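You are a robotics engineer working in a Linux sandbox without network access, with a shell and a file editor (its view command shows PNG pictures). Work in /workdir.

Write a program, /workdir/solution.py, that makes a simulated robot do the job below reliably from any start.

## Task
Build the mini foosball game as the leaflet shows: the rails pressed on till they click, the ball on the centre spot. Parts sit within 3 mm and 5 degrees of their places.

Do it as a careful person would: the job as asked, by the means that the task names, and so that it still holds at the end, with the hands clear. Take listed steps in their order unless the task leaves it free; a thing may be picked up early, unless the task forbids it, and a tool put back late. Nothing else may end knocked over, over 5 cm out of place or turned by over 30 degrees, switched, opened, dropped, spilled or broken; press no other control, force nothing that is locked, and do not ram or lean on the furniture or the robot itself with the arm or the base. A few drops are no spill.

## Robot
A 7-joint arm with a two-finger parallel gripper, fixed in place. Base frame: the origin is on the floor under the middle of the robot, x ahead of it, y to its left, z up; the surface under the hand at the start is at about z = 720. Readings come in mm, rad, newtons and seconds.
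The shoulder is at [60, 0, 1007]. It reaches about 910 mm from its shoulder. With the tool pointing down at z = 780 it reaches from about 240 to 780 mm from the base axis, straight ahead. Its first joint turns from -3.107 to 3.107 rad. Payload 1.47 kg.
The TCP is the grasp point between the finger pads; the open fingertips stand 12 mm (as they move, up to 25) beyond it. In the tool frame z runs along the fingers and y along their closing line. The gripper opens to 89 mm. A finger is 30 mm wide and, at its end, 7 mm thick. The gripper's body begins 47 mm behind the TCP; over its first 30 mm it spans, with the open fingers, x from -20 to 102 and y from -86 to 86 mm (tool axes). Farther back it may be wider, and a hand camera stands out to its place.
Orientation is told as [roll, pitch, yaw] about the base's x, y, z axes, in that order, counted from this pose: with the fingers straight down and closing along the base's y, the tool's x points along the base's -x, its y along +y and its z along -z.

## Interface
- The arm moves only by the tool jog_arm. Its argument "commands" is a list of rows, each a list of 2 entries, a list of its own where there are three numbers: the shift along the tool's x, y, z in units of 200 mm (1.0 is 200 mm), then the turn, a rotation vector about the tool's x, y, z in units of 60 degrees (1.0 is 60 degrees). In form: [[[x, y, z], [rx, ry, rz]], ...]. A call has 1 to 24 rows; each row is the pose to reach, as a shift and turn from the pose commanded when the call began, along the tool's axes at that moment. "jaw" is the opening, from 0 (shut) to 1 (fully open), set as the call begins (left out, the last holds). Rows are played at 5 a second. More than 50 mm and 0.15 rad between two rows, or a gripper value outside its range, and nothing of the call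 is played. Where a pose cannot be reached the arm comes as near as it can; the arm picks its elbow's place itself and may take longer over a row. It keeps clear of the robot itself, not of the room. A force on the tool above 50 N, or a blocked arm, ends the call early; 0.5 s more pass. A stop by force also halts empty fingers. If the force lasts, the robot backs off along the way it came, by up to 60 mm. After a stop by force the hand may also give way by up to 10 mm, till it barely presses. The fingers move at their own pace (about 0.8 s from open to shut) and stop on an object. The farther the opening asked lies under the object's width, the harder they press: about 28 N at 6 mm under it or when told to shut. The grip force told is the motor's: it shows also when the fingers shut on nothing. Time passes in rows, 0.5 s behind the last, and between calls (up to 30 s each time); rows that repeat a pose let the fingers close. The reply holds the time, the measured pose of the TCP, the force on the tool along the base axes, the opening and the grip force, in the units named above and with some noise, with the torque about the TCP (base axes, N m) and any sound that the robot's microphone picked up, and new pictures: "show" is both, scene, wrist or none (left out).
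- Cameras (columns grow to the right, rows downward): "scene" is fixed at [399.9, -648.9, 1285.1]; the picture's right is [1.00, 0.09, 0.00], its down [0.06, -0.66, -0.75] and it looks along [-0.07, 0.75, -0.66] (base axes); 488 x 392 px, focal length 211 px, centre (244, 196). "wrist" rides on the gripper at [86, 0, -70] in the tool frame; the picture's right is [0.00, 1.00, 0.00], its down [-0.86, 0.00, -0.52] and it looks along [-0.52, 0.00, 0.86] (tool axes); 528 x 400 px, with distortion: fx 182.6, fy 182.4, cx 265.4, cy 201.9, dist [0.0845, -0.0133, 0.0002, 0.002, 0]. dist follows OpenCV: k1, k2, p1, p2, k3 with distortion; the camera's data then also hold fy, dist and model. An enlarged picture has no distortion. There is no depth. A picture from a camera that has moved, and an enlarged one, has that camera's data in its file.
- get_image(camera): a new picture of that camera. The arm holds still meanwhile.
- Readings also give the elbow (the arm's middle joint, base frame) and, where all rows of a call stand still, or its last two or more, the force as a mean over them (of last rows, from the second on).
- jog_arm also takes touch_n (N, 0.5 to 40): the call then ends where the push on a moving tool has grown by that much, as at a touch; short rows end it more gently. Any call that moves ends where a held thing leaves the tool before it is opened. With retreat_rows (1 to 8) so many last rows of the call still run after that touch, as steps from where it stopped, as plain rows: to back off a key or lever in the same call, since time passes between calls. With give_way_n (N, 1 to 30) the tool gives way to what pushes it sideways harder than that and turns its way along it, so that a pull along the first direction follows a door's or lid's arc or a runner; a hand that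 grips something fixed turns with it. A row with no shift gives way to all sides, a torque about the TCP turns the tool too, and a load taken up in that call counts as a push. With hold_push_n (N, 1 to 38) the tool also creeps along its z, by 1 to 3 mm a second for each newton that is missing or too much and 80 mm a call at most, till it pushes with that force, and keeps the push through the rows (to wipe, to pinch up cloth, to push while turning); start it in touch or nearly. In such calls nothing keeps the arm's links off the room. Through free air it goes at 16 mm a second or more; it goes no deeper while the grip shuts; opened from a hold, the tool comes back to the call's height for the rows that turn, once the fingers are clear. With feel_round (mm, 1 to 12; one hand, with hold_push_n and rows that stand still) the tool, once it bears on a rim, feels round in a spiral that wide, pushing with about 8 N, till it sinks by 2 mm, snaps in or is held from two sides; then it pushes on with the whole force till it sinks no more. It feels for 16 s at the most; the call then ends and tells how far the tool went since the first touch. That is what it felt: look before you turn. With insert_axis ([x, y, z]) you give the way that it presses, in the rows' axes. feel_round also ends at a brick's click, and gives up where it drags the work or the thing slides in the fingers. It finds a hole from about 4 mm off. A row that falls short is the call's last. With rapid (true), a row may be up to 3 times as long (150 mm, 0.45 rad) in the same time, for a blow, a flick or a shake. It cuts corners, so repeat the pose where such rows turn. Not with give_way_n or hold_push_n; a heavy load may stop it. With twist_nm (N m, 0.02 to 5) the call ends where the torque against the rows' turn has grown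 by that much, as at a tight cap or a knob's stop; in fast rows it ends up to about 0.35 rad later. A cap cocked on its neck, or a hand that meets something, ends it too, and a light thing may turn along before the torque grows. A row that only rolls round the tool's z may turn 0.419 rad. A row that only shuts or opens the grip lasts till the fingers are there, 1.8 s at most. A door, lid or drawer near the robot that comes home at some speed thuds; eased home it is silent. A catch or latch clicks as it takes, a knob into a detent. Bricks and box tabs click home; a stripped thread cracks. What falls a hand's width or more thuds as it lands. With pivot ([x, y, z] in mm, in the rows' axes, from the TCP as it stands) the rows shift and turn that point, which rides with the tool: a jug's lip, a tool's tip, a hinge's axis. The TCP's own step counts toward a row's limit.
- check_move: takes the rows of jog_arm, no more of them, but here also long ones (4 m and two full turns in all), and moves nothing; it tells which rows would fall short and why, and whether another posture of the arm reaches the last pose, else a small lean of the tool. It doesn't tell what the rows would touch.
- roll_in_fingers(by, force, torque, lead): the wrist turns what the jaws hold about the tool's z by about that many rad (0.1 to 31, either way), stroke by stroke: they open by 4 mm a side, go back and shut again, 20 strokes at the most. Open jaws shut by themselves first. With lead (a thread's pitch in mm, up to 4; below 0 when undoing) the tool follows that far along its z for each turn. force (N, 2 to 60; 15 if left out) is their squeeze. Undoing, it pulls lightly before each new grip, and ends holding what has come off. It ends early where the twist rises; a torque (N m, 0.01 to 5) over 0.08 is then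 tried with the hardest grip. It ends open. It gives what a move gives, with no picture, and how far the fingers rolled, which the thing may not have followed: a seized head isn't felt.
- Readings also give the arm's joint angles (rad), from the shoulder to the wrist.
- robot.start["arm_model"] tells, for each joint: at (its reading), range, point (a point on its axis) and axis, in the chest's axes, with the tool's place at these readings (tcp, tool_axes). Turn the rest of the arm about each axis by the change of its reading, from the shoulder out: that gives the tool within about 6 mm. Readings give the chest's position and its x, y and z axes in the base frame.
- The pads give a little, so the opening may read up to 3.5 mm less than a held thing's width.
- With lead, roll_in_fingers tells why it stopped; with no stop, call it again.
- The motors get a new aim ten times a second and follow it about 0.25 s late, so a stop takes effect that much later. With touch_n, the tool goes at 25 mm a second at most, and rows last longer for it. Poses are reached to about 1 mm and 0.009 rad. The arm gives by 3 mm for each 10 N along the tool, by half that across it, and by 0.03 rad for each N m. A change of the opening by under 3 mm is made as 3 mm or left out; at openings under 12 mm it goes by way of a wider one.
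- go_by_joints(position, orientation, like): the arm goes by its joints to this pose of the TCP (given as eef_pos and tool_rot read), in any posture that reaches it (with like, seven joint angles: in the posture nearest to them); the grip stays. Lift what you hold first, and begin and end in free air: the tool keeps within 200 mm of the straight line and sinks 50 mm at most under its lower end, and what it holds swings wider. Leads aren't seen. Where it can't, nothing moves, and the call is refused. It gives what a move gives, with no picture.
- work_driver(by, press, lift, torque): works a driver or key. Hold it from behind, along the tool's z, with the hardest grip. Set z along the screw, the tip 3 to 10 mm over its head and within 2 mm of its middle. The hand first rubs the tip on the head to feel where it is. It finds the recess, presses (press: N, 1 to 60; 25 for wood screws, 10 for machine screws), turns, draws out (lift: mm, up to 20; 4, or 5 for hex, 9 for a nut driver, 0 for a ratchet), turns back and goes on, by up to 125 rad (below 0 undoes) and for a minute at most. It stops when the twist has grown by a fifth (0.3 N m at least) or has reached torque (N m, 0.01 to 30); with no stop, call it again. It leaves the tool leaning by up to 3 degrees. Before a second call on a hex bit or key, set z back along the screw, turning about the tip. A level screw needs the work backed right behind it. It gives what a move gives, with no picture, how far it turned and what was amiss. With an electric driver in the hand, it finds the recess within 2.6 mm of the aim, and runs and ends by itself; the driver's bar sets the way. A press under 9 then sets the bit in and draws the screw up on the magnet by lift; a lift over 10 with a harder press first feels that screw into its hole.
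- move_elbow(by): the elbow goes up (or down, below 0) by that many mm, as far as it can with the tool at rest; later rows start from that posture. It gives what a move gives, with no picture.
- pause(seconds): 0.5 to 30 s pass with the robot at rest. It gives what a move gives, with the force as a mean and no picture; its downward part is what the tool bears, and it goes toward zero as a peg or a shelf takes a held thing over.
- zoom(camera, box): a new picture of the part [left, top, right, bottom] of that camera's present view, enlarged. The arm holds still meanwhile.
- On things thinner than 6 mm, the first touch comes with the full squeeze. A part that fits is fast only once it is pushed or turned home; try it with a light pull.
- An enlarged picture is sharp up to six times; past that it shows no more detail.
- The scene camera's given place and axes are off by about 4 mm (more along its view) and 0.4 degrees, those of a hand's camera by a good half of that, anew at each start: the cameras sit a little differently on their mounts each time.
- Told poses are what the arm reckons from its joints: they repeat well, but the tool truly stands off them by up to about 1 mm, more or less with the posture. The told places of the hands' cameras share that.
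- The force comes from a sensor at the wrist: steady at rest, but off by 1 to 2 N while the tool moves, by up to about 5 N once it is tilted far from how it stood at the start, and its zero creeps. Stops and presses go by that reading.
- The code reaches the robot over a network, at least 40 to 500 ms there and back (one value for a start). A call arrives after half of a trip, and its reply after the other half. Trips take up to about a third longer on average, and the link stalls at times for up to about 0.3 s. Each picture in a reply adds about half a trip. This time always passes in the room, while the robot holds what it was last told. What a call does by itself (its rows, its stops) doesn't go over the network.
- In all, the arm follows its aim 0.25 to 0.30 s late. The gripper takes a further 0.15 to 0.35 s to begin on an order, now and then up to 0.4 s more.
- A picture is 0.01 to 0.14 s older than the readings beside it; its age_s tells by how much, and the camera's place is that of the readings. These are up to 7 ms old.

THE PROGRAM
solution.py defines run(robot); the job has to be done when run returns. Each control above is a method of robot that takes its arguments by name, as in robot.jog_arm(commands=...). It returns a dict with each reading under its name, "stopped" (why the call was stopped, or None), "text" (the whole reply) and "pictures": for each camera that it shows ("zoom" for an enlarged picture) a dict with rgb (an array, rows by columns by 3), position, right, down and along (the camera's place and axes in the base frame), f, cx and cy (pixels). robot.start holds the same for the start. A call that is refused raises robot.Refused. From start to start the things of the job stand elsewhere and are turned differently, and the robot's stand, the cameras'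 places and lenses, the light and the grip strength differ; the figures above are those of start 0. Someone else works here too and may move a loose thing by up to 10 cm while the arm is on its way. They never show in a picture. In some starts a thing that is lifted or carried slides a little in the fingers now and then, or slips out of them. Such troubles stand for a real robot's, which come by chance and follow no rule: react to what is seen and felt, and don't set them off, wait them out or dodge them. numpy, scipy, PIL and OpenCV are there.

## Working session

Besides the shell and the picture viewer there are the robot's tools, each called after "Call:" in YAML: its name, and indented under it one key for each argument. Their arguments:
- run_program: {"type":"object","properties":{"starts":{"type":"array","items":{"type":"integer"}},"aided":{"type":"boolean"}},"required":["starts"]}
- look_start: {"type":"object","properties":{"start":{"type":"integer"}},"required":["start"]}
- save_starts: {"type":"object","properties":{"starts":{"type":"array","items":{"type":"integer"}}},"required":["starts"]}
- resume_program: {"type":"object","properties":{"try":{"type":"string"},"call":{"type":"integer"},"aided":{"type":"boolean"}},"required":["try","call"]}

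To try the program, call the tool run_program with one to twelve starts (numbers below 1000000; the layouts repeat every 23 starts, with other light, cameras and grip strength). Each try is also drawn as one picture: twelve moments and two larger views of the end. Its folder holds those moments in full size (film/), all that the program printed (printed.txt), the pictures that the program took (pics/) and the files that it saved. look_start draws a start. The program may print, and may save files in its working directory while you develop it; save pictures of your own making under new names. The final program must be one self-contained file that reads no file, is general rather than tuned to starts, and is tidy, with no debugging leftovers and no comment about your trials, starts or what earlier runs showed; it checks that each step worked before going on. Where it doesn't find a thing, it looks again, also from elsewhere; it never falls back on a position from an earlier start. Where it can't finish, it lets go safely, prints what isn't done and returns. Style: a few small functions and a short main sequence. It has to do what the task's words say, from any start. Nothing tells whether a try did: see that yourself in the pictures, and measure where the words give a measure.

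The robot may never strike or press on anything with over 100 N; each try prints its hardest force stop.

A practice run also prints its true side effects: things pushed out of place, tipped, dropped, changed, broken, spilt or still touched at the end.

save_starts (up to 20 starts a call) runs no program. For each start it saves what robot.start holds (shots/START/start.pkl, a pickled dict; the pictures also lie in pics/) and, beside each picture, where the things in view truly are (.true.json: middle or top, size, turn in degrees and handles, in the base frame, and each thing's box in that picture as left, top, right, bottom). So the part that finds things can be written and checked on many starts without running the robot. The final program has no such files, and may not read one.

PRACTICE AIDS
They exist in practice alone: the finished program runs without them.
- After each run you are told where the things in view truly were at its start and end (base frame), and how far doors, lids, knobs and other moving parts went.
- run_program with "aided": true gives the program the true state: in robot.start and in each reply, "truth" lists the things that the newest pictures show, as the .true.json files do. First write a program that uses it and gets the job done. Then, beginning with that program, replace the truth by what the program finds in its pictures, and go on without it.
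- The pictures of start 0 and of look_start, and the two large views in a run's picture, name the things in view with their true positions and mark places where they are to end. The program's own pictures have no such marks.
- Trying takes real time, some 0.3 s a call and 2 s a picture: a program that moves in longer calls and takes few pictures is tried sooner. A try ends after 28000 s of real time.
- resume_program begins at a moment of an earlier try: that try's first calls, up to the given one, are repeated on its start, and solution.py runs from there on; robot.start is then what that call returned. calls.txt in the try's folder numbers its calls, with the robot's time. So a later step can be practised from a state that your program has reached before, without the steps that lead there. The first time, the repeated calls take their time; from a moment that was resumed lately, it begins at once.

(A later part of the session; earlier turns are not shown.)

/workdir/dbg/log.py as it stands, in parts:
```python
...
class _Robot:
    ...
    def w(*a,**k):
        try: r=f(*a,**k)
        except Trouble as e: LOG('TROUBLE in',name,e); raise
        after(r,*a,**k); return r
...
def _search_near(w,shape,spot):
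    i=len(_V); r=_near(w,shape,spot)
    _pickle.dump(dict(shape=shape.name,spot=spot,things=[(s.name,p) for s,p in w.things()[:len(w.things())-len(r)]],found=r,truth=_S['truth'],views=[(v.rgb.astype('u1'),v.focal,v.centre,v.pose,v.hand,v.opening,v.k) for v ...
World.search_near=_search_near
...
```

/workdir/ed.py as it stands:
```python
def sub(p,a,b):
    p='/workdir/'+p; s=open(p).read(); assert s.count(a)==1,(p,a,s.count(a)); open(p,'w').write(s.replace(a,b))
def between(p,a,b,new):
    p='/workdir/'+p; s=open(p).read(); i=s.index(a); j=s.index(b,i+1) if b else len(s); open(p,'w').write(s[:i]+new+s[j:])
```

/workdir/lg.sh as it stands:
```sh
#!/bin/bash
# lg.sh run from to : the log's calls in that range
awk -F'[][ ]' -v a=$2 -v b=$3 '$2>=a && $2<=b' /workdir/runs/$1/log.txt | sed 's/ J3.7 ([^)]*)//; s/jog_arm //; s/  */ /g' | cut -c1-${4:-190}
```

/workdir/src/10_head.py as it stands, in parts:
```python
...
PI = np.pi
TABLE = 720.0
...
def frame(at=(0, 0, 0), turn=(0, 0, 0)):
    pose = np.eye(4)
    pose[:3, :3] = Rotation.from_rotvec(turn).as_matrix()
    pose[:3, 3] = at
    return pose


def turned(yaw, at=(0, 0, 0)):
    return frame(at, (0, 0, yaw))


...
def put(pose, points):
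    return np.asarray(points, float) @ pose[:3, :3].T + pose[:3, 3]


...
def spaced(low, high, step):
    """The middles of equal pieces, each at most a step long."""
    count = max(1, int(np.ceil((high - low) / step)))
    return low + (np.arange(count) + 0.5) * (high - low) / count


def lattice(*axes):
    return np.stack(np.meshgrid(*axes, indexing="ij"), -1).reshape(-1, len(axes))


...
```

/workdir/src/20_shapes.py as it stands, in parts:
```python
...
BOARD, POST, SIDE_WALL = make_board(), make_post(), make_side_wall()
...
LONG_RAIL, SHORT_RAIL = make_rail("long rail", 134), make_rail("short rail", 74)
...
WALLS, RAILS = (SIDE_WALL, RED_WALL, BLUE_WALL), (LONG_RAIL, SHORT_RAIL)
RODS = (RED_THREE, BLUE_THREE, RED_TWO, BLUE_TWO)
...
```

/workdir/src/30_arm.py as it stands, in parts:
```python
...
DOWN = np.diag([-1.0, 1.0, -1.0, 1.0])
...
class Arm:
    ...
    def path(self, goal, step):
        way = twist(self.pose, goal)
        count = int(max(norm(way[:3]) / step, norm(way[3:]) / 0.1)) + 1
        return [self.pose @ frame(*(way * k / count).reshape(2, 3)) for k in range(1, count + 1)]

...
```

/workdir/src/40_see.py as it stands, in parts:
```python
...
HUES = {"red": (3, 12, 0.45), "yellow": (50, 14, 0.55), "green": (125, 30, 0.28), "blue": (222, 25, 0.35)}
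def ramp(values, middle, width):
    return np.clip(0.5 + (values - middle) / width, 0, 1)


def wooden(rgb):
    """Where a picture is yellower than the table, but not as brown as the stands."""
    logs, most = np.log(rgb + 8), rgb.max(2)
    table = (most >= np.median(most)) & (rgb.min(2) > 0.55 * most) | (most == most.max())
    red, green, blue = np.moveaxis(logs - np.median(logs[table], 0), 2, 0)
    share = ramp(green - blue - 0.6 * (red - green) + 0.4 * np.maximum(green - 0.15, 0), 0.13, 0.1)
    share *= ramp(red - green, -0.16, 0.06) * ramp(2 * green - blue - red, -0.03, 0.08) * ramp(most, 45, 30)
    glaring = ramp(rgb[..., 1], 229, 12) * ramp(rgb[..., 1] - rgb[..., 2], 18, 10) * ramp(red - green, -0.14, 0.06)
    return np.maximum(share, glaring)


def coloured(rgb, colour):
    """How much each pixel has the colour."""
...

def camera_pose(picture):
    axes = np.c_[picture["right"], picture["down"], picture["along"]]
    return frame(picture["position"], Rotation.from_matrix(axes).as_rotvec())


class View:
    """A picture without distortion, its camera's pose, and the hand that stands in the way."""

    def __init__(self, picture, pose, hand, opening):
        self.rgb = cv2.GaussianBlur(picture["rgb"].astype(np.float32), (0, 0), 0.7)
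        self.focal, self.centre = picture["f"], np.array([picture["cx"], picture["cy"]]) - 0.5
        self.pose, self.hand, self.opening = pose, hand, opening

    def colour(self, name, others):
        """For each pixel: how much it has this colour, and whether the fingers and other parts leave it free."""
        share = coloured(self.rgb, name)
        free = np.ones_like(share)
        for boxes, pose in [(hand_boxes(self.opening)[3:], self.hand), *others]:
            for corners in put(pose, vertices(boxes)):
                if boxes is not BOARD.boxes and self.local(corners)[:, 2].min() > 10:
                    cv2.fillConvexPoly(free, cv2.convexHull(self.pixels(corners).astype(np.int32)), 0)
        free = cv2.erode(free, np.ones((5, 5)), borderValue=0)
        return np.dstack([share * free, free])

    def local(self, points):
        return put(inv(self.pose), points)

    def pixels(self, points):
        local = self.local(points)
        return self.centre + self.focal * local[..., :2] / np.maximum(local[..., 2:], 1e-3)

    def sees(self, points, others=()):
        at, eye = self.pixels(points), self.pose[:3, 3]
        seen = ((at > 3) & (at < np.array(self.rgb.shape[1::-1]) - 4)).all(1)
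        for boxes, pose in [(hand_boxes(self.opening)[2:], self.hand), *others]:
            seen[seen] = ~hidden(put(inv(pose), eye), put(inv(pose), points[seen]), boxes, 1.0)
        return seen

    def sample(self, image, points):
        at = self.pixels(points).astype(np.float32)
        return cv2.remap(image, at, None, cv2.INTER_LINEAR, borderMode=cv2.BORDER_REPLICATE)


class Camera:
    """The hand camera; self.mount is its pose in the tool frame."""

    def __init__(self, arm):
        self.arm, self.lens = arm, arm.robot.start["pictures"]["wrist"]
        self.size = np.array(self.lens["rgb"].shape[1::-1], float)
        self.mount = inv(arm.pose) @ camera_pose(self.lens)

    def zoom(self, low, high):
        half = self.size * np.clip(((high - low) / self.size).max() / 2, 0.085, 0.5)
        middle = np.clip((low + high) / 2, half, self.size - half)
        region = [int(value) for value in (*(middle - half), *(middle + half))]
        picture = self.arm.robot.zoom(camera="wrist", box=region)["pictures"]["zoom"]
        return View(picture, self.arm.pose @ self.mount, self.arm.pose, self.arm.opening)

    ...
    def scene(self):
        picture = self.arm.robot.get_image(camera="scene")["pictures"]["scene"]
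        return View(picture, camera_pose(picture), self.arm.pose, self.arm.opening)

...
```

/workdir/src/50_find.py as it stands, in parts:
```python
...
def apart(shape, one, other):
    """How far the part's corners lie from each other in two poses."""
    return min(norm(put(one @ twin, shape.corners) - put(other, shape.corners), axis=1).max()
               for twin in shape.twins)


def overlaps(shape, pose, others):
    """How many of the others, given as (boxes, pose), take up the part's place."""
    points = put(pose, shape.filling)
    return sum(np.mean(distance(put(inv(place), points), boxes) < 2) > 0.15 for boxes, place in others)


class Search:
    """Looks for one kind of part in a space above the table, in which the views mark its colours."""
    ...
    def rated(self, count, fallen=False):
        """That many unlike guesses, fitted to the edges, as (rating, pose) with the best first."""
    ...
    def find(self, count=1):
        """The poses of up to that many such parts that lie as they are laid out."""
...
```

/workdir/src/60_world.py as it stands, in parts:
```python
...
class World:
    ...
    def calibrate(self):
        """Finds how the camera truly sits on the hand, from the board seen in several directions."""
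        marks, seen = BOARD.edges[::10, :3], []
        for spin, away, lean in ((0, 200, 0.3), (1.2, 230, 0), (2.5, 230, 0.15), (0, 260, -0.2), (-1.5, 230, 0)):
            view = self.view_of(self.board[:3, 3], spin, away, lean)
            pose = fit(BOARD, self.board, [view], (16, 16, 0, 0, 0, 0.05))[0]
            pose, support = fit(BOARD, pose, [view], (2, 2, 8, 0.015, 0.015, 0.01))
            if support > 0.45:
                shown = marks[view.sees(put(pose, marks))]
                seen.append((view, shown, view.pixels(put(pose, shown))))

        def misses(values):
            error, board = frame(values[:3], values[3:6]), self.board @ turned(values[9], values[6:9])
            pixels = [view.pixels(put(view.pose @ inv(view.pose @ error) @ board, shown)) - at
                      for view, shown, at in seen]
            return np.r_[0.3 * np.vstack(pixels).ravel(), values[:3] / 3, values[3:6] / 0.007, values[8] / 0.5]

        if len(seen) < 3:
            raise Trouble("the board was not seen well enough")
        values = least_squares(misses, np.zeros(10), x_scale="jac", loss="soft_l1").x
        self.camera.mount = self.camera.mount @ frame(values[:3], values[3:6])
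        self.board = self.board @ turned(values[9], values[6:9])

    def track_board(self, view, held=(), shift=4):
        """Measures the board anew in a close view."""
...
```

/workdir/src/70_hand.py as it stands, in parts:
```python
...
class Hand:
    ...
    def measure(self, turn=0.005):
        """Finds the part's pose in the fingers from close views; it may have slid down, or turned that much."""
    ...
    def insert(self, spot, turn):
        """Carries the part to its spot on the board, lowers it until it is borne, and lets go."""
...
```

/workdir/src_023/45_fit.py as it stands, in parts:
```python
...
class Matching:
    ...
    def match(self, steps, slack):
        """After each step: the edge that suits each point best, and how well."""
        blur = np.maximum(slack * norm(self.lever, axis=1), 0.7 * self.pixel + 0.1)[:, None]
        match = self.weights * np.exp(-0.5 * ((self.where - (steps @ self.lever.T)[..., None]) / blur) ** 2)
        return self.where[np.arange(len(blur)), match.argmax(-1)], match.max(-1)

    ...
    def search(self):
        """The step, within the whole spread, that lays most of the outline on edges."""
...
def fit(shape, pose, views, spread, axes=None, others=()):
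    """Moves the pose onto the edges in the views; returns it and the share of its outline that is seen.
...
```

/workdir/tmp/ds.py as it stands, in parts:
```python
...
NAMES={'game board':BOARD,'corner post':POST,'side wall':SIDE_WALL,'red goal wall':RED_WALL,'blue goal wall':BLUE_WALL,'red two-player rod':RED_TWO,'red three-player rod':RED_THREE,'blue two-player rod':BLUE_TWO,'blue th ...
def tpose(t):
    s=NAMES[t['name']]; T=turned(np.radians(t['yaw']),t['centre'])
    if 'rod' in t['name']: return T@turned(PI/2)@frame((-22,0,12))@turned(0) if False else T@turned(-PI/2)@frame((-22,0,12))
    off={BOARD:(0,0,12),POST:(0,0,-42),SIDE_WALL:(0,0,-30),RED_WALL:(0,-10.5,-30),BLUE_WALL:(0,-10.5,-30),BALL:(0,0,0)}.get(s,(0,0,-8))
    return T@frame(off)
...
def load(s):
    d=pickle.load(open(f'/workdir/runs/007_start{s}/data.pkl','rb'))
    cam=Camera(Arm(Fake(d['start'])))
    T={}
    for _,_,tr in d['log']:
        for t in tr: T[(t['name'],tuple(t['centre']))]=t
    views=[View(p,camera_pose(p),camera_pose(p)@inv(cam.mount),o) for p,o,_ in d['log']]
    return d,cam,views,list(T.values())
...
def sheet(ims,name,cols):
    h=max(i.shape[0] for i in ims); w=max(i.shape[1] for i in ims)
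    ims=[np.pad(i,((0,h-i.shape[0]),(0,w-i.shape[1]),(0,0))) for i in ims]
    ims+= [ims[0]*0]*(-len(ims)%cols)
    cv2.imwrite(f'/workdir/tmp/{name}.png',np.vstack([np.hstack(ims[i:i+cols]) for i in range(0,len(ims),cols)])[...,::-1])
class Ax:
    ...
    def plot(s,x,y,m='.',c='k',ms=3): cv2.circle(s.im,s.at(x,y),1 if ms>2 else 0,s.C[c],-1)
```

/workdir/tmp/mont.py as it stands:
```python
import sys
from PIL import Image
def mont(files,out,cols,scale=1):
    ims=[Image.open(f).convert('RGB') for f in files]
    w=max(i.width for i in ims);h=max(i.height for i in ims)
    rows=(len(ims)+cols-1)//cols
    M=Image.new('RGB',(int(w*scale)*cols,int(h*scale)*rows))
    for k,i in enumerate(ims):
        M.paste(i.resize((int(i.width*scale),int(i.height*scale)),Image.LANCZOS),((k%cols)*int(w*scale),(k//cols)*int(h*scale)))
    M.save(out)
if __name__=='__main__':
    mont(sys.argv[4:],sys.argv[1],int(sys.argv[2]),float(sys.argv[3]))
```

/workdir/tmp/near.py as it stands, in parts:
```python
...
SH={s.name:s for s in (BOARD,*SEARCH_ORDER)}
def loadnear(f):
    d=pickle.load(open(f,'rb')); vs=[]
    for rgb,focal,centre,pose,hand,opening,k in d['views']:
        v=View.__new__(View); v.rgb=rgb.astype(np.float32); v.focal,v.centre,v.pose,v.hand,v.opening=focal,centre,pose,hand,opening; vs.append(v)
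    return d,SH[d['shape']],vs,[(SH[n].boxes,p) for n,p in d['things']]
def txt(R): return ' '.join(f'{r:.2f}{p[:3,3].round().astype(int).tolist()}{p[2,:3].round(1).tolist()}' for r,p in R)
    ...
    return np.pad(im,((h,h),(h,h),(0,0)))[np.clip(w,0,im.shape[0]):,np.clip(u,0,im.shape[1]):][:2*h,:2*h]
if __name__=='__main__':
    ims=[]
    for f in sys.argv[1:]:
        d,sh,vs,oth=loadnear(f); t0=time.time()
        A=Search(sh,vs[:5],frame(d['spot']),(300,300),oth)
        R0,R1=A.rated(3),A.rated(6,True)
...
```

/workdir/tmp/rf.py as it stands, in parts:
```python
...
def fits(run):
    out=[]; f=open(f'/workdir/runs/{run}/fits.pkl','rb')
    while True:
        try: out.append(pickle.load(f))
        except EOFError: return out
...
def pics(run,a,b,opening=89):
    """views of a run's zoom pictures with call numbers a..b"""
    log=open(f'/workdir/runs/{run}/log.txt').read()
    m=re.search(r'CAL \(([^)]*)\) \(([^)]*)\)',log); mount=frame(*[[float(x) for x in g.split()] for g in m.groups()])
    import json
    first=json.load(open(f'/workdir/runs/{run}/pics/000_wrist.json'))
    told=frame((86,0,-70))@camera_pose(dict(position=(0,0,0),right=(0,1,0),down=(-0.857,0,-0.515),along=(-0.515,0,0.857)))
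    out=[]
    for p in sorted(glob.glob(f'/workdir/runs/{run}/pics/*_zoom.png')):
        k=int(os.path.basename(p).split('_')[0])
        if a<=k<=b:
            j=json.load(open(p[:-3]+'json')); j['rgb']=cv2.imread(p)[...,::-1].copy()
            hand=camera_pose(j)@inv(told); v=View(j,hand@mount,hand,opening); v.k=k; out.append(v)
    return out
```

```bash
cd /workdir && ./lg.sh 024_start107 644 652 200 | cut -c1-170; grep -E 'INSPECT' runs/024_start107/log.txt | cut -c1-110; python3 tmp/mont.py tmp/m.png 2 1 runs/024_start107/v0724.jpg runs/024_start107/v0727.jpg; python3 -c "
from PIL import Image; print(Image.open('/workdir/tmp/m.png').size)"
```

```text
[644 1367] . 3 {'jaw': 0.06} (537.4 222.5 747.6) (0.2 0.1 -130.8) F (0.3 -0.4 0.6) T (0.10 -0.01 0.02) w 14.0 
[644 1367] GRASP long rail done
[645 1369] . 6 (537.2 222.4 773.0) (0.2 0.2 -130.8) F (-0.3 -0.4 0.4) T (0.08 -0.07 0.02) w 14.0 
[646 1370] . 4 (537.2 222.1 859.7) (0.1 0.0 -130.8) F (-0.3 -0.1 0.2) T (0.04 -0.08 0.00) w 14.0 
[647 1375] . 21 (219.0 513.4 859.1) (0.2 -0.2 -47.9) F (-0.3 -0.1 -0.5) T (0.06 -0.04 0.02) w 14.0 
[648 1378] . 5 {'jaw': 0.4} (219.0 513.3 859.0) (0.2 -0.2 -47.9) F (-0.3 0.0 0.0) T (0.03 -0.06 0.02) w 36.4 
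[648 1378] DROPPED
[648 1378] TROUBLE in insert dropped by the harness
[649 1379] . 3 {'jaw': 0.41} (218.9 513.3 859.1) (0.2 -0.2 -47.9) F (-0.4 -0.2 0.0) T (0.06 -0.07 0.02) w 36.4 
[650 1381] . 6 (218.9 513.7 894.2) (0.2 -0.2 -47.9) F (-0.3 -0.1 0.0) T (0.02 -0.07 0.01) w 36.4 
[651 1382] . 1 (218.8 513.7 894.2) (0.2 -0.2 -47.9) F (-0.3 0.2 0.1) T (-0.01 -0.07 0.01) w 36.4 
[652 1386] . 17 (309.5 523.8 921.4) (-0.3 0.1 -115.4) F (-0.3 -0.6 0.2) T (0.08 -0.06 0.01) w 36.4 
[76 169] INSPECT corner post (0.04 0.22 0.42)(0.13 -0.04 0.03) 0.65 
[161 373] INSPECT corner post (-3.42 -1.74 0.56)(-1.02 1.99 0.32) 0.7 NOT SEATED
[198 443] INSPECT corner post (-0.32 0.11 0.10)(0.20 -0.12 0.11) 0.71 
[225 492] INSPECT corner post (-0.06 -0.02 0.39)(-0.04 -0.07 -0.05) 0.78 
[355 835] INSPECT corner post (-0.15 0.10 -0.46)(0.15 0.08 0.17) 0.73 
[386 888] INSPECT side wall (-0.43 0.07 1.02)(0.02 0.08 -0.08) 0.72 
[416 938] INSPECT side wall (0.34 0.62 0.48)(0.04 -0.10 -0.10) 0.82 
[447 993] INSPECT red goal wall (0.61 -0.35 0.69)(0.20 0.07 -0.09) 0.78 
[479 1045] INSPECT blue goal wall (-0.37 0.45 0.72)(0.74 -0.22 0.03) 0.76 
[510 1092] INSPECT red 2-player rod (-0.51 0.02 0.63)(0.99 0.30 0.33) 0.82 
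[540 1139] INSPECT red 3-player rod (-0.22 -0.20 0.48)(0.88 0.06 0.01) 0.82 
[605 1307] INSPECT blue 3-player rod (1.66 -0.60 0.99)(-0.98 -0.21 -0.03) 0.78 
[638 1352] INSPECT blue 2-player rod (0.00 -0.32 1.03)(-0.53 0.05 -0.10) 0.65 
(3168, 399)
```

View /workdir/runs/024_start107/v0727.jpg

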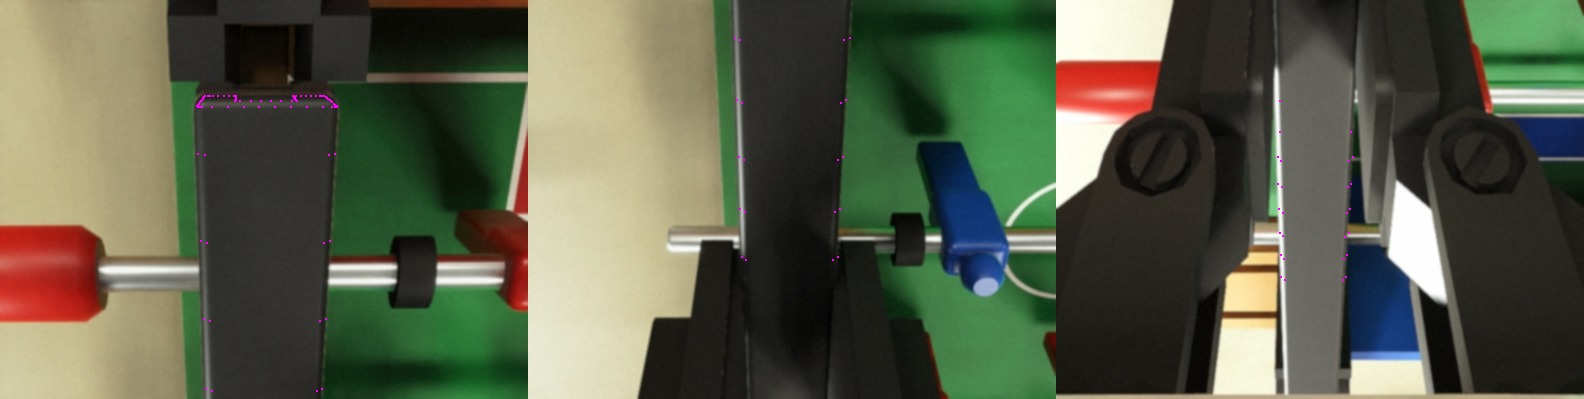

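```bash
cd /workdir && grep -E 'FIND (long|short|corner)' runs/024_start103/log.txt | head -6 | cut -c1-200; ls runs/024_start103/pics | head -8; ls runs/024_start103/pics | wc -l; python3 tmp/mont.py tmp/m.png 3 1 $(ls runs/024_start103/pics/*.png | sed -n '11,13p;18,20p')
```

```text
[53 103] FIND long rail 0.20(529 -186 720)(0.0 0.0 1.0) 0.13(425 -116 720)(0.0 0.0 1.0) 0.12(317 -240 720)(0.0 0.0 1.0) 0.06(445 -287 720)(0.0 0.0 1.0)
[53 103] FIND short rail 0.20(586 -170 720)(0.0 0.0 1.0) 0.08(484 -98 720)(0.0 0.0 1.0) 0.08(302 -232 720)(0.0 0.0 1.0) 0.07(233 -29 720)(0.0 0.0 1.0)
[53 103] FIND corner post 0.30(297 54 720)(0.0 0.0 1.0) 0.30(338 228 720)(0.0 0.0 1.0) 0.26(292 -29 720)(0.0 0.0 1.0) 0.08(565 -52 720)(0.0 0.0 1.0) 0.06(521 -61 720)(0.0 0.0 1.0) 0.05(359 143 720)(0.
[169 332] FIND long rail 0.20(425 -116 720)(0.0 0.0 1.0) 0.17(529 -186 720)(0.0 0.0 1.0) 0.13(317 -234 720)(0.0 0.0 1.0) 0.07(447 -287 720)(0.0 0.0 1.0)
[169 332] FIND short rail 0.20(586 -169 720)(0.0 0.0 1.0) 0.13(365 -116 720)(0.0 0.0 1.0) 0.12(485 -103 720)(0.0 0.0 1.0) 0.10(536 -410 720)(0.0 0.0 1.0)
[169 332] FIND corner post 0.06(529 -50 720)(0.0 0.0 1.0) 0.04(503 -61 720)(0.0 0.0 1.0) 0.04(458 -61 720)(0.0 0.0 1.0)
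000_scene.json
000_scene.png
000_wrist.json
000_wrist.png
003_scene.json
003_scene.png
007_zoom.json
007_zoom.png
184
```

View /workdir/tmp/m.png

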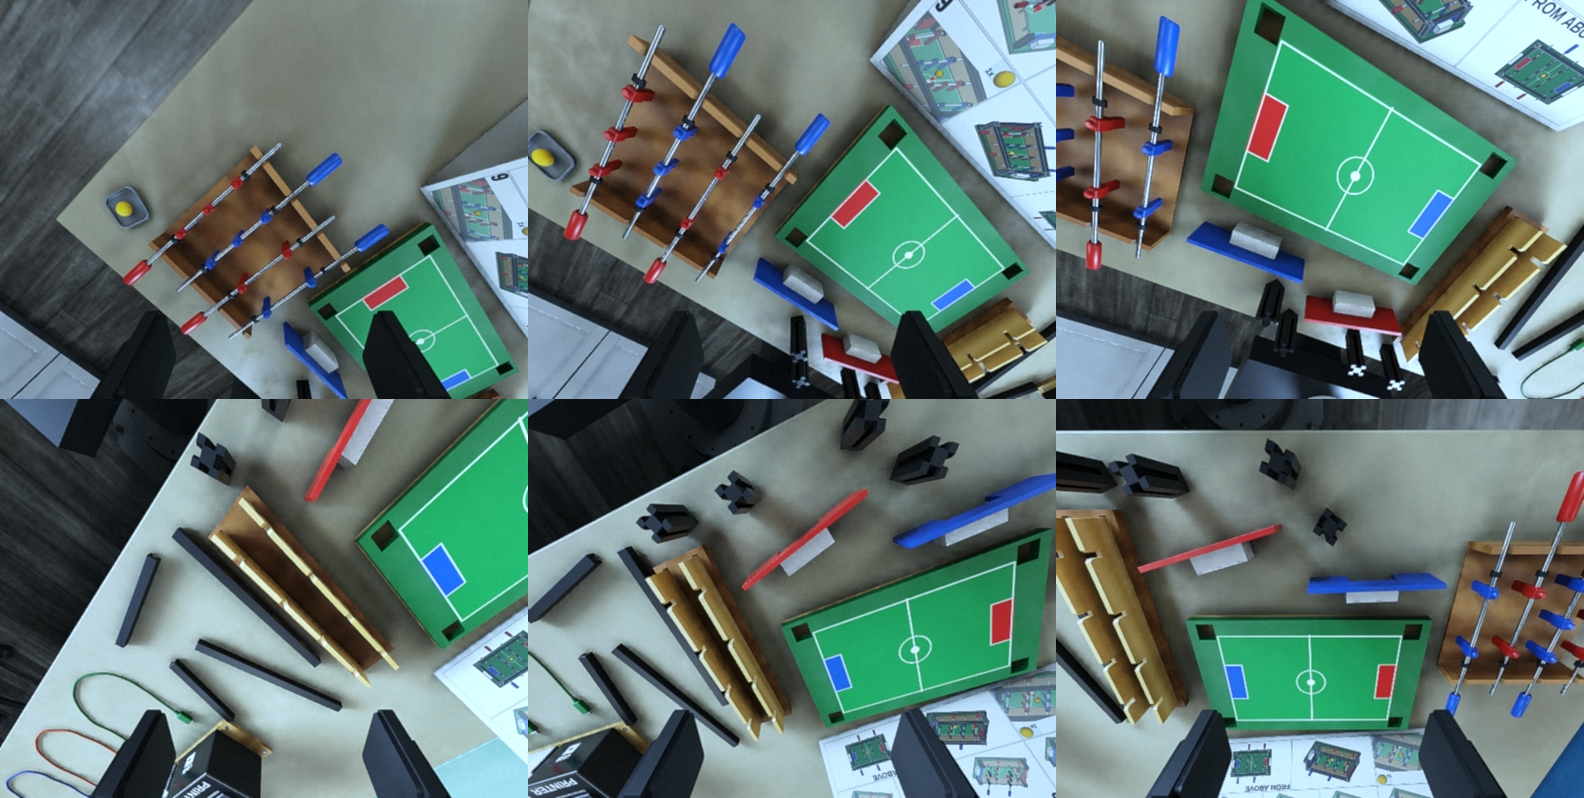

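```bash
cd /workdir && cat runs/024_start103/pics/007_zoom.json | head -c 600; echo; ls runs/024_start103/pics | sed -n '7,40p' | grep png | tr '\n' ' '; head -12 runs/024_start103/calls.txt | cut -c1-150; grep -n 'CAL' runs/024_start103/log.txt; sed -n '/^\[[2-8] /p' runs/024_start103/log.txt | cut -c1-140
```

```text
{"position": [666.7, 243.7, 1100.4], "right": [0.3778, -0.9259, -0.0016], "down": [-0.7924, -0.3242, 0.5168], "along": [-0.479, -0.1939, -0.8561], "f": 256.5, "cx": 266.9, "cy": 264.2, "age_s": 0.056}
007_zoom.png 010_zoom.png 013_zoom.png 016_zoom.png 020_zoom.png 023_zoom.png 027_zoom.png 030_zoom.png 032_zoom.png 035_zoom.png 037_zoom.png 040_zoom.png 045_zoom.png 051_zoom.png 054_zoom.png 056_zoom.png 059_zoom.png 1 0.8 s jog_arm
2 1.9 s go_by_joints
3 2.1 s get_image
4 8.8 s jog_arm
5 12.0 s jog_arm
6 12.2 s zoom
7 16.8 s jog_arm
8 16.9 s zoom
9 22.2 s jog_arm
10 22.5 s zoom
11 27.7 s jog_arm
12 28.0 s zoom
27:[17 43] CAL (87.43 -1.02 -72.33) (-0.42499 -0.42372 1.52803) (560.6 202.5 744.0)
[2 2]   . go_by_joints 0  (202.0 341.7 1042.1) (0.0 -0.1 0.0) F (-0.1 0.1 -0.1) T (-0.01 -0.01 0.00) w 88.8 J3/7 (0.02 -1.97) 
[4 9]   . jog_arm 24  (469.8 276.4 1031.8) (-0.1 -0.2 -116.4) F (-0.2 0.2 -0.5) T (-0.04 -0.02 -0.01) w 88.8 J3/7 (-0.13 -0.52) 
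[5 12]   . jog_arm 12  (588.0 211.5 1029.9) (-0.1 0.0 -157.8) F (-0.1 0.0 -0.1) T (0.00 -0.02 0.00) w 88.8 J3/7 (-0.26 -0.06) 
[6 12]   fit board 1 (-1.23 -0.39 0.00)(0.00 0.00 -0.47) 0.72
[6 12]  measure board 0.39 (559.3 201.0 744.0) (0.00 0.00 1.00)
[6 12]  measure board 0.39 (559.3 201.0 744.0) (0.00 0.00 1.00)
[6 12]  measure board 0.01 (239.2 39.1 744.0) (0.00 0.00 1.00)
[6 12]  measure board 0.02 (354.1 236.1 744.0) (0.00 0.00 1.00)
[6 12] FIND board 0.39(559 201 744)(0.0 0.0 1.0) 0.39(559 201 744)(0.0 0.0 1.0) 0.02(354 236 744)(0.0 0.0 1.0)
[7 17]   . jog_arm 10  (501.1 178.1 879.5) (-0.1 17.2 -158.0) F (-0.3 0.0 -0.1) T (0.01 -0.10 0.00) w 88.8 J3/7 (-0.23 0.00) 
[8 17]   fit board 1 (-0.38 0.47 0.00)(0.00 0.00 -0.14) 0.58
[8 17]   fit board 1 (0.48 0.17 -2.08)(-0.03 0.01 0.15) 0.86
```

```bash
cd /workdir/tmp && cat > rv.py <<'EOF'
from near import *
import os
def nums(s): return np.array(re.findall(r'-?\d+\.?\d*',s),float)
def run_views(run,want):
    """views of a run by call number"""
    R='/workdir/runs/'+run; log=open(R+'/log.txt').read().split('\n'); poses={}
    for l in log:
        m=re.match(r'\[(\d+) \d+\]   \. \w+ \d+ (?:\{.*?\})? (\(.*?\)) (\(.*?\)) F .*? w ([\d.]+)',l)
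        if m: poses[int(m[1])]=(frame(nums(m[2]),Rotation.from_euler('xyz',nums(m[3]),degrees=True).as_rotvec())@DOWN,float(m[4]))
        m=re.match(r'\[\d+ \d+\] CAL (\(.*?\)) (\(.*?\))',l)
        if m: mount=frame(nums(m[1]),nums(m[2]))
    zooms=[int(l.split()[0]) for l in open(R+'/calls.txt') if l.split()[-1:]==['zoom']]
    files=sorted(glob.glob(R+'/pics/*_zoom.png')); assert len(files)==len(zooms),(len(files),len(zooms))
    out=[]
    for n in want(zooms,log):
        f=files[zooms.index(n)]; p=json.load(open(f[:-3]+'json')); p['rgb']=cv2.imread(f)[...,::-1].copy()
        hand,o=poses[max(k for k in poses if k<n)]
        out.append(View(p,hand@mount,hand,o)); out[-1].n=n
    return out
def first_survey(run):
    def want(z,log):
        n=int(re.match(r'\[(\d+)',[l for l in log if 'SURVEY' in l][0])[1]); return [k for k in z if k<=n][-19:]
    return run_views(run,want)
if __name__=='__main__':
    for run in sorted(os.listdir('/workdir/runs')):
        if run[:3]<'022' or os.path.exists(f'/workdir/tmp/sv/{run}.pkl'): continue
        vs=first_survey(run); log=open(f'/workdir/runs/{run}/log.txt').read()
        at=nums(re.search(r'CAL \(.*?\) \(.*?\) (\(.*?\))',log)[1])
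        B=Search(BOARD,vs[3:4],frame(at),(250,250),cell=5.0).find()[0]; B=fit(BOARD,B,vs[:5],(3,3,1,0,0,.02))[0]
        bench=B@turned(PI*(B[:3,1]@(B[:3,3]-(60,0,1007))<0),(0,0,-24)); vs=vs[5:]; things=[(BOARD,B)]
        for sh in (*WALLS,*RODS):
            things+=[(sh,p) for p in Search(sh,vs,bench@frame((0,-50,0)),(760,350),[(k.boxes,p) for k,p in things],4.0).find(2 if sh is SIDE_WALL else 1)]
        os.makedirs('/workdir/tmp/sv',exist_ok=True)
        pickle.dump(dict(shape='board',spot=bench,things=[(k.name,p) for k,p in things],views=[(v.rgb.astype('u1'),v.focal,v.centre,v.pose,v.hand,v.opening,v.n) for v in vs]),open(f'/workdir/tmp/sv/{run}.pkl','wb'))
        print(run,len(things),end='; ',flush=True)
EOF
timeout 570 python3 rv.py
```

```text
022_start26 9; 023_start24 9; 023_start25 9; 023_start27 8; 023_start29 9; 023_start31 9; 023_start32 9; 023_start35 9; 023_start43 9; 023_start44 9; 024_start100 9; 024_start101 9; 024_start102 9; 024_start103 9; 024_start105 9; 024_start106 9; 
```

```bash
cd /workdir/tmp && python3 rv.py; cat > t27.py <<'EOF'
from near import *
ims=[]
for run,k in (('024_start103',10),('024_start102',9),('024_start108',3),('023_start24',10)):
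    d,sh,vs,oth=loadnear(f'sv/{run}.pkl'); v=vs[k]
    c=v.colour('black',[])
    ims+=[v.rgb.astype('u1'),np.dstack([c[...,0]*255,c[...,0]*255,c[...,0]*255+(1-c[...,1])*160]).clip(0,255).astype('u1')]
sheet([cv2.resize(i,None,fx=.75,fy=.75,interpolation=cv2.INTER_AREA) for i in ims],'o',4)
EOF
python3 t27.py
```

```text
024_start107 9; 024_start108 9; 
```

View /workdir/tmp/o.png

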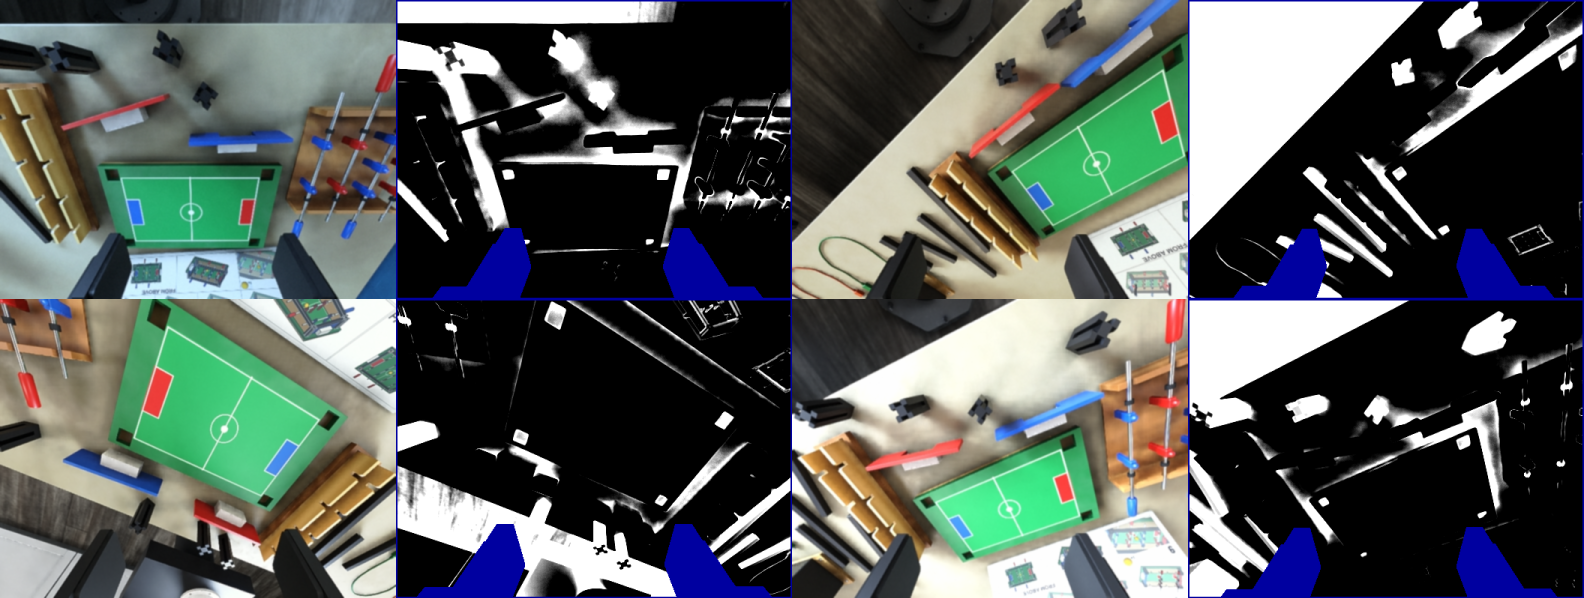

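```bash
cd /workdir/tmp && cat > t28.py <<'EOF'
from near import *
import os
def layout_truth(L):
    T={}
    for c in ('scene','wrist'):
        for t in json.load(open(f'/workdir/shots/{L}/pics/000_{c}.true.json'))['things']: T[(t['name'],tuple(t['centre']))]=t
    return list(T.values())
out={}
for f in sorted(glob.glob('sv/*.pkl')):
    run=f[3:-4]; d,_,vs,oth=loadnear(f); L=int(run.split('start')[1])%23
    items=[(NAMES[t['name']],tpose(t)) for t in layout_truth(L) if t['name'] in ('corner post','long rail','short rail')]
    for sh,n in ((LONG_RAIL,2),(SHORT_RAIL,2),(POST,4)):
        have=sum(k is sh for k,_ in items)
        if have<n:
            R=Search(sh,vs,d['spot']@frame((0,-50,0)),(760,350),oth+[(k.boxes,p) for k,p in items],4.0).rated(6)
            for r,p in R:
                if r>.1 and have<n and not overlaps(sh,p,[(k.boxes,q) for k,q in items]): items.append((sh,p)); have+=1
    res=[measure(k,p,vs,3,oth) for k,p in items]
    out[run]=[(k.name,p) for (k,_),(r,p) in zip(items,res)]
    print(run,' '.join(f'{k.name[0]}{r:.2f}' for (k,_),(r,p) in sorted(zip(items,res),key=lambda e:e[0][0].name)),flush=True)
pickle.dump(out,open('black.pkl','wb'))
EOF
python3 t28.py
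```

```text
022_start26 c0.38 c0.36 c0.40 c0.43 l0.39 l0.38 s0.48 s0.45
023_start24 c0.44 c0.22 c0.46 c0.45 l0.44 l0.26 s0.32 s0.23
023_start25 c0.33 c0.33 c0.42 c0.39 l0.47 l0.44 s0.43 s0.47
023_start27 c0.38 c0.34 c0.33 c0.35 l0.43 l0.35 s0.30 s0.42
023_start29 c0.31 c0.55 c0.47 c0.43 l0.54 l0.58 s0.61 s0.50
023_start31 c0.37 c0.41 c0.42 c0.40 l0.38 l0.38 s0.53 s0.62
023_start32 c0.50 c0.38 c0.26 c0.33 l0.47 l0.46 s0.47 s0.52
023_start35 c0.41 c0.43 c0.51 c0.43 l0.53 l0.59 s0.56 s0.66
023_start43 c0.44 c0.42 c0.35 c0.43 l0.53 l0.55 s0.46 s0.51
023_start44 c0.37 c0.40 c0.41 c0.36 l0.45 l0.47 s0.55 s0.23
024_start100 c0.35 c0.37 c0.40 c0.36 l0.37 l0.36 s0.52 s0.51
024_start101 c0.43 c0.38 c0.28 c0.32 l0.44 l0.39 s0.41 s0.47
024_start102 c0.42 c0.33 c0.39 c0.34 l0.51 l0.54 s0.53 s0.44
024_start103 c0.17 c0.29 c0.25 c0.30 l0.19 l0.20 s0.08
024_start105 c0.31 c0.35 c0.29 c0.37 l0.51 l0.48 s0.51 s0.62
024_start106 c0.30 c0.24 c0.36 c0.27 l0.47 l0.46 s0.47 s0.57
024_start107 c0.44 c0.38 c0.42 c0.33 l0.46 l0.50 s0.42 s0.37
024_start108 c0.55 c0.45 c0.40 c0.42 l0.46 l0.36 s0.40 s0.45
```

```bash
cd /workdir/tmp && cat > t29.py <<'EOF'
from near import *
B=pickle.load(open('black.pkl','rb')); ims=[]
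for run in ['024_start103','023_start24','024_start106','023_start27','024_start108','023_start35']:
    d,_,vs,oth=loadnear(f'sv/{run}.pkl'); items=[(SH[n],p) for n,p in B[run]]
    ax=Ax((-2.6,.6),(-.7,.7),.4,.2,520,340); rng=np.random.default_rng(0); lv=[]
    for v in vs:
        m=np.zeros(v.rgb.shape[:2],'u1')
        for k,p in items:
            if v.local(p[:3,3])[2]>100: cv2.fillConvexPoly(m,cv2.convexHull(v.pixels(put(p,k.corners)).astype(np.int32)),1)
        free=v.colour('black',oth[1:])[...,1]>0
        ins=(cv2.erode(m,np.ones((5,5)))>0)&free; ring=(cv2.dilate(m,np.ones((19,19)))>0)&(cv2.dilate(m,np.ones((7,7)))==0)&free
        rgb=v.rgb; logs=np.log(rgb+8); most=rgb.max(2)
        table=(most>=np.median(most))&(rgb.min(2)>.55*most); ref=np.median(logs[table],0); lv.append(np.exp(ref[1])-8)
        r,g,b=np.moveaxis(logs-ref,2,0); L=np.maximum(np.maximum(r,g),b); C=b-(r+g)/2
        for sel,c in ((ring,'orange'),(ins,'b')):
            idx=np.argwhere(sel)
            for y,x in idx[rng.integers(0,max(1,len(idx)),min(len(idx),500) if len(idx) else 0)][:len(idx)//8]:
                if -2.6<L[y,x]<.6 and abs(C[y,x])<.7: ax.plot(L[y,x],C[y,x],c=c,ms=1)
    cv2.putText(ax.im,run,(30,15),0,.45,(0,0,0)); ims.append(ax.im); print(run,np.round(lv).astype(int))
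sheet(ims,'o',3)
EOF
python3 t29.py
```

```text
024_start103 [137 136 155 180 193 196 199 189 201 170 158 157 146 136]
023_start24 [173 190 212 221 223 199 227 248 235 252 244 226 198 185]
024_start106 [149 147 161 131 164 177 172 154 152 153 146 153 145 135]
023_start27 [176 179 199 171 206 223 211 224 195 205 196 182 178 169]
024_start108 [155 194 191 198 222 217 207 200 211 199 183 183 168 165]
023_start35 [181 187 189 183 187 178 190 177 189 185 176 182 188 175]
```

View /workdir/tmp/o.png

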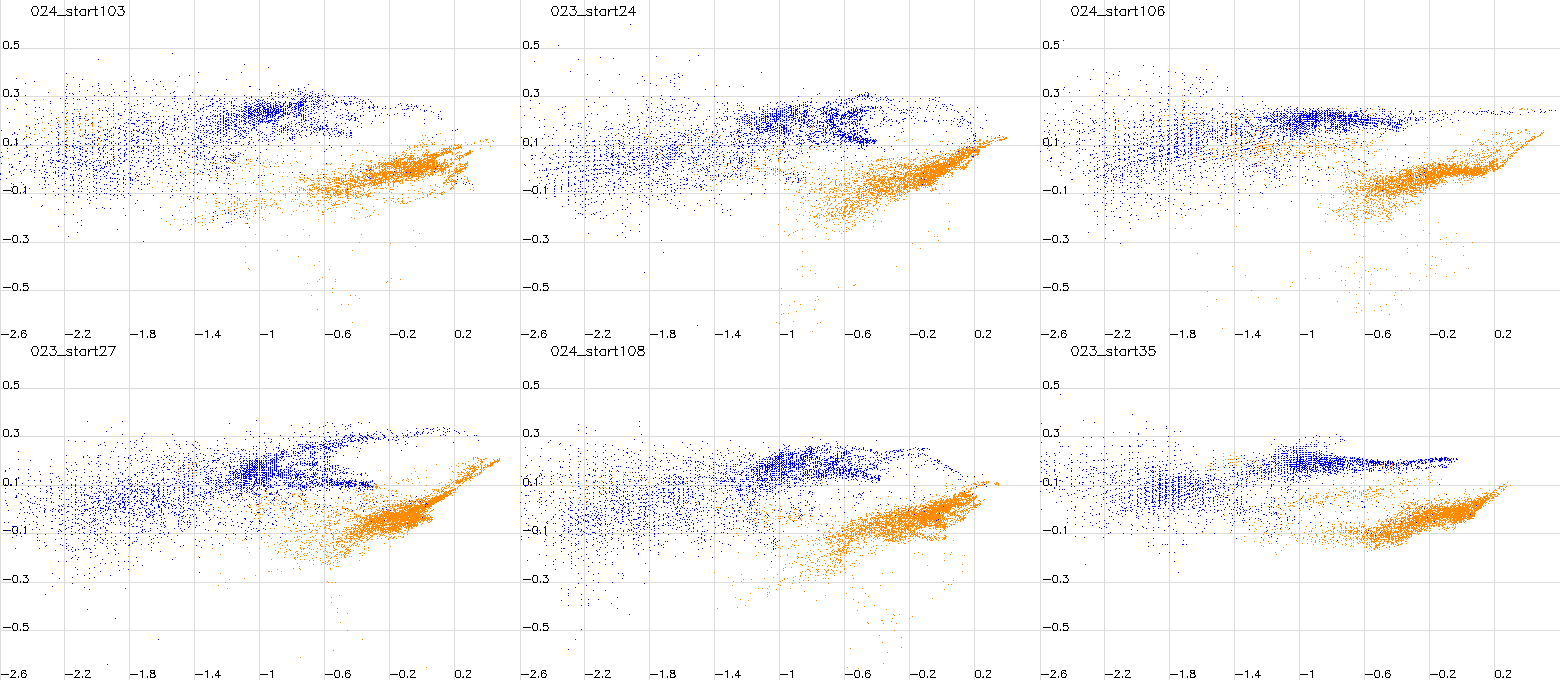

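```bash
cd /workdir && python3 - <<'EOF'
import sys; sys.path.insert(0,'/workdir')
from ed import *
S='src/40_see.py'
between(S,'def wooden','def camera_pose','''def coloured(rgb, colour, table):
    """How much each pixel has the colour. Wood and black are told by how they differ from the table and its shadows."""
    hue, saturation, value = cv2.split(cv2.cvtColor(rgb, cv2.COLOR_RGB2HSV))
    red, green, blue = cv2.split(np.log((rgb + 8) / (table + 8)))
    if colour == "wood":
        share = ramp(green - blue - 0.6 * (red - green) + 0.4 * np.maximum(green - 0.15, 0), 0.13, 0.1)
        share *= ramp(red - green, -0.16, 0.06) * ramp(2 * green - blue - red, -0.03, 0.08) * ramp(value, 45, 30)
        glaring = ramp(rgb[..., 1], 229, 12) * ramp(rgb[..., 1] - rgb[..., 2], 18, 10) * ramp(red - green, -0.14, 0.06)
        return np.maximum(share, glaring)
    if colour == "black":
        bright, bluish = np.maximum(np.maximum(red, green), blue), blue - (red + green) / 2
        grey = ramp(-value * saturation, -0.3 * value - 16, 14)
        return ramp(bluish - 0.2 * bright, 0.2, 0.1) * ramp(-bright, 0.2, 0.2) * grey
    middle, width, least = HUES[colour]
    near = ramp(-abs((hue - middle + 180) % 360 - 180), -width, 6)
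    return near * ramp(saturation, least, 0.15) * ramp(value, 45, 30)


def broad(mask, radius):
    """The parts of a mask into which a disc of that radius fits."""
    core = cv2.distanceTransform(np.uint8(mask), cv2.DIST_L2, 3) > radius
    return cv2.distanceTransform(np.uint8(~core), cv2.DIST_L2, 3) < radius


''')
sub(S,'''    """A picture without distortion, its camera's pose, and the hand that stands in the way."""

    def __init__(self, picture, pose, hand, opening):''','''    """A picture without distortion, its camera's pose, the hand that stands in the way, and the table's colour."""

    def __init__(self, picture, pose, hand, opening, table):''')
sub(S,"self.pose, self.hand, self.opening = pose, hand, opening","self.pose, self.hand, self.opening, self.table = pose, hand, opening, table")
sub(S,'''        """For each pixel: how much it has this colour, and whether the fingers and other parts leave it free."""
        share = coloured(self.rgb, name)
        free = np.ones_like(share)
''','''        """For each pixel: how much it has this colour, and whether it is free of fingers, other parts and dark floor."""
        share = coloured(self.rgb, name, self.table)
        free = np.ones_like(share)
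        if name == "black":
            free[broad(share > 0.3, 30 * self.focal / (self.pose[2, 3] - TABLE - 50))] = 0
''')
sub(S,"        self.mount = inv(arm.pose) @ camera_pose(self.lens)\n","        self.mount, self.table = inv(arm.pose) @ camera_pose(self.lens), np.full(3, 170, np.float32)\n")
sub(S,"self.arm.pose @ self.mount, self.arm.pose, self.arm.opening)","self.arm.pose @ self.mount, self.arm.pose, self.arm.opening, self.table)")
sub(S,"camera_pose(picture), self.arm.pose, self.arm.opening)","camera_pose(picture), self.arm.pose, self.arm.opening, self.table)")
W='src/60_world.py'
sub(W,'''        self.board = self.board @ turned(values[9], values[6:9])
''','''        self.board = self.board @ turned(values[9], values[6:9])
        self.camera.table = table_colour([view for view, _, _ in seen], self.bench())
''')
sub(S,'''class Camera:''','''def table_colour(views, bench):
    points = put(bench, lattice(spaced(-400, 400, 8), spaced(-230, 100, 8), [0]))
    colours = np.vstack([view.sample(view.rgb, points[None])[0, view.sees(points)] for view in views])
    pale = colours[colours.min(1) > 0.55 * colours.max(1)]
    return np.median(pale[pale.max(1) > np.percentile(pale.max(1), 30)], 0)


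class Camera:''')
sub('tmp/near.py',"    return d,SH[d['shape']]","""    B=d['things'][0][1]; bench=B@turned(PI*(B[:3,1]@(B[:3,3]-(60,0,1007))<0),(0,0,-24))
    key=re.search(r'\\d+_start\\d+',f)[0]; TC=json.load(open('/workdir/tmp/tc.json'))
    for v in vs: v.table=np.float32(d.get('table',TC.get(key)))
    return d,SH[d['shape']]""")
sub('tmp/rv.py',"View(p,hand@mount,hand,o)","View(p,hand@mount,hand,o,np.float32(json.load(open('/workdir/tmp/tc.json')).get(run,[170]*3)))")
sub('tmp/ds.py',"@inv(cam.mount),o) for p,o,_ in d['log']]","@inv(cam.mount),o,cam.table) for p,o,_ in d['log']]")
sub('tmp/t3.py',"    t0=time.time()\n","    t0=time.time(); tc=table_colour(views[:5],B@turned(PI*(B[:3,1]@(B[:3,3]-(60,0,1007))<0),(0,0,-24)))\n    for v in views: v.table=tc\n")
sub('dbg/log.py',"dict(shape=shape.name,spot=spot,","dict(shape=shape.name,spot=spot,table=w.camera.table,")
EOF
cd tmp; echo '{}' > tc.json; cat > t30.py <<'EOF'
from rv import *
TC={}
for f in sorted(glob.glob('sv/*.pkl')):
    run=f[3:-4]; d=pickle.load(open(f,'rb')); TC[run]=table_colour(first_survey(run)[:5],d['spot']).round().tolist()
json.dump(TC,open('tc.json','w')); print(list(TC.values()))
EOF
python3 t30.py; python3 t27.py; cat > t31.py <<'EOF'
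from near import *
B=pickle.load(open('black.pkl','rb'))
for f in sorted(glob.glob('sv/*.pkl'))[int(sys.argv[1])::2]:
    run=f[3:-4]; d,_,vs,oth=loadnear(f); true=[(SH[n],p) for n,p in B[run]]; out=[]
    for sh,n in (((SIDE_WALL,2),) if len(sys.argv)>2 else ((LONG_RAIL,2),(SHORT_RAIL,2),(POST,4))):
        if sh is SIDE_WALL: oth=oth[:1]
        A=Search(sh,vs,d['spot']@frame((0,-50,0)),(760,350),list(oth),4.0); R=A.rated(2+2*n); got=[]; other=0
        for r,p in R:
            if overlaps(sh,p,[(sh.boxes,q) for _,q in got]): continue
            if len(got)<n: got.append((r,p))
            else: other=max(other,r)
        oth+=[(sh.boxes,p) for r,p in got]
        out.append(' '.join(f"{r:.2f}{'' if sh is SIDE_WALL or any(k is sh and apart(sh,p,q)<8 for k,q in true) else '?'}" for r,p in got)+f' /{other:.2f}')
    print(run,' | '.join(out),flush=True)
EOF
(python3 t31.py 0 > a.txt &); python3 t31.py 1 > b.txt; sleep 8; sort a.txt b.txt
```

```text
[[152.0, 159.0, 120.0], [152.0, 160.0, 141.0], [152.0, 158.0, 118.0], [177.0, 176.0, 135.0], [158.0, 167.0, 129.0], [179.0, 177.0, 133.0], [150.0, 161.0, 118.0], [165.0, 163.0, 122.0], [178.0, 178.0, 138.0], [162.0, 166.0, 126.0], [173.0, 173.0, 136.0], [150.0, 163.0, 121.0], [157.0, 168.0, 140.0], [107.0, 116.0, 111.0], [165.0, 159.0, 119.0], [136.0, 137.0, 110.0], [168.0, 179.0, 133.0], [147.0, 157.0, 134.0]]
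022_start26 0.33 0.32 /0.04 | 0.36 0.14? /0.07 | 0.41 0.37 0.37 0.31 /0.05
023_start24 0.31 0.31 /0.09 | 0.31 0.29 /0.05 | 0.46 0.40 0.35 0.19 /0.03
023_start25 0.35 0.35 /0.08 | 0.34 0.32 /0.07 | 0.39 0.38 0.36 0.33 /0.05
023_start27 0.37 0.35 /0.07 | 0.35 0.32 /0.04 | 0.36 0.35 0.33 0.33 /0.06
023_start29 0.50 0.43 /0.24 | 0.57 0.45 /0.10 | 0.50 0.49 0.47 0.26 /0.08
023_start31 0.49 0.42 /0.26 | 0.57 0.51 /0.09 | 0.48 0.46 0.45 0.43 /0.10
023_start32 0.40 0.34 /0.06 | 0.38 0.31 /0.09 | 0.47 0.43 0.36 0.28 /0.06
023_start35 0.58 0.54 /0.27 | 0.67 0.57 /0.06 | 0.51 0.51 0.46 0.39 /0.13
023_start43 0.53 0.50 /0.24 | 0.55 0.48 /0.12 | 0.43 0.41 0.39 0.38 /0.06
023_start44 0.45 0.45 /0.16 | 0.45 0.28 /0.06 | 0.40 0.35 0.33 0.27 /0.05
024_start100 0.38 0.36 /0.25 | 0.52 0.48 /0.13 | 0.46 0.45 0.45 0.44 /0.08
024_start101 0.30 0.24 /0.10 | 0.29 0.11? /0.09 | 0.36 0.36 0.33 0.29 /0.05
024_start102 0.39 0.29 /0.16 | 0.41 0.36 /0.07 | 0.41 0.38 0.37 0.29 /0.12
024_start103 0.42 0.36 /0.17 | 0.42 0.37? /0.09 | 0.46 0.35 0.34 0.31 /0.09
024_start105 0.53 0.53 /0.23 | 0.62 0.60 /0.10 | 0.43 0.41 0.40 0.37 /0.09
024_start106 0.41 0.40 /0.14 | 0.47 0.37 /0.10 | 0.33 0.32 0.29 0.22 /0.06
024_start107 0.40 0.34 /0.03 | 0.31 0.30 /0.03 | 0.35 0.34 0.29 0.24 /0.04
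024_start108 0.43 0.40 /0.24 | 0.50 0.39 /0.03 | 0.47 0.44 0.37 0.36 /0.06
```

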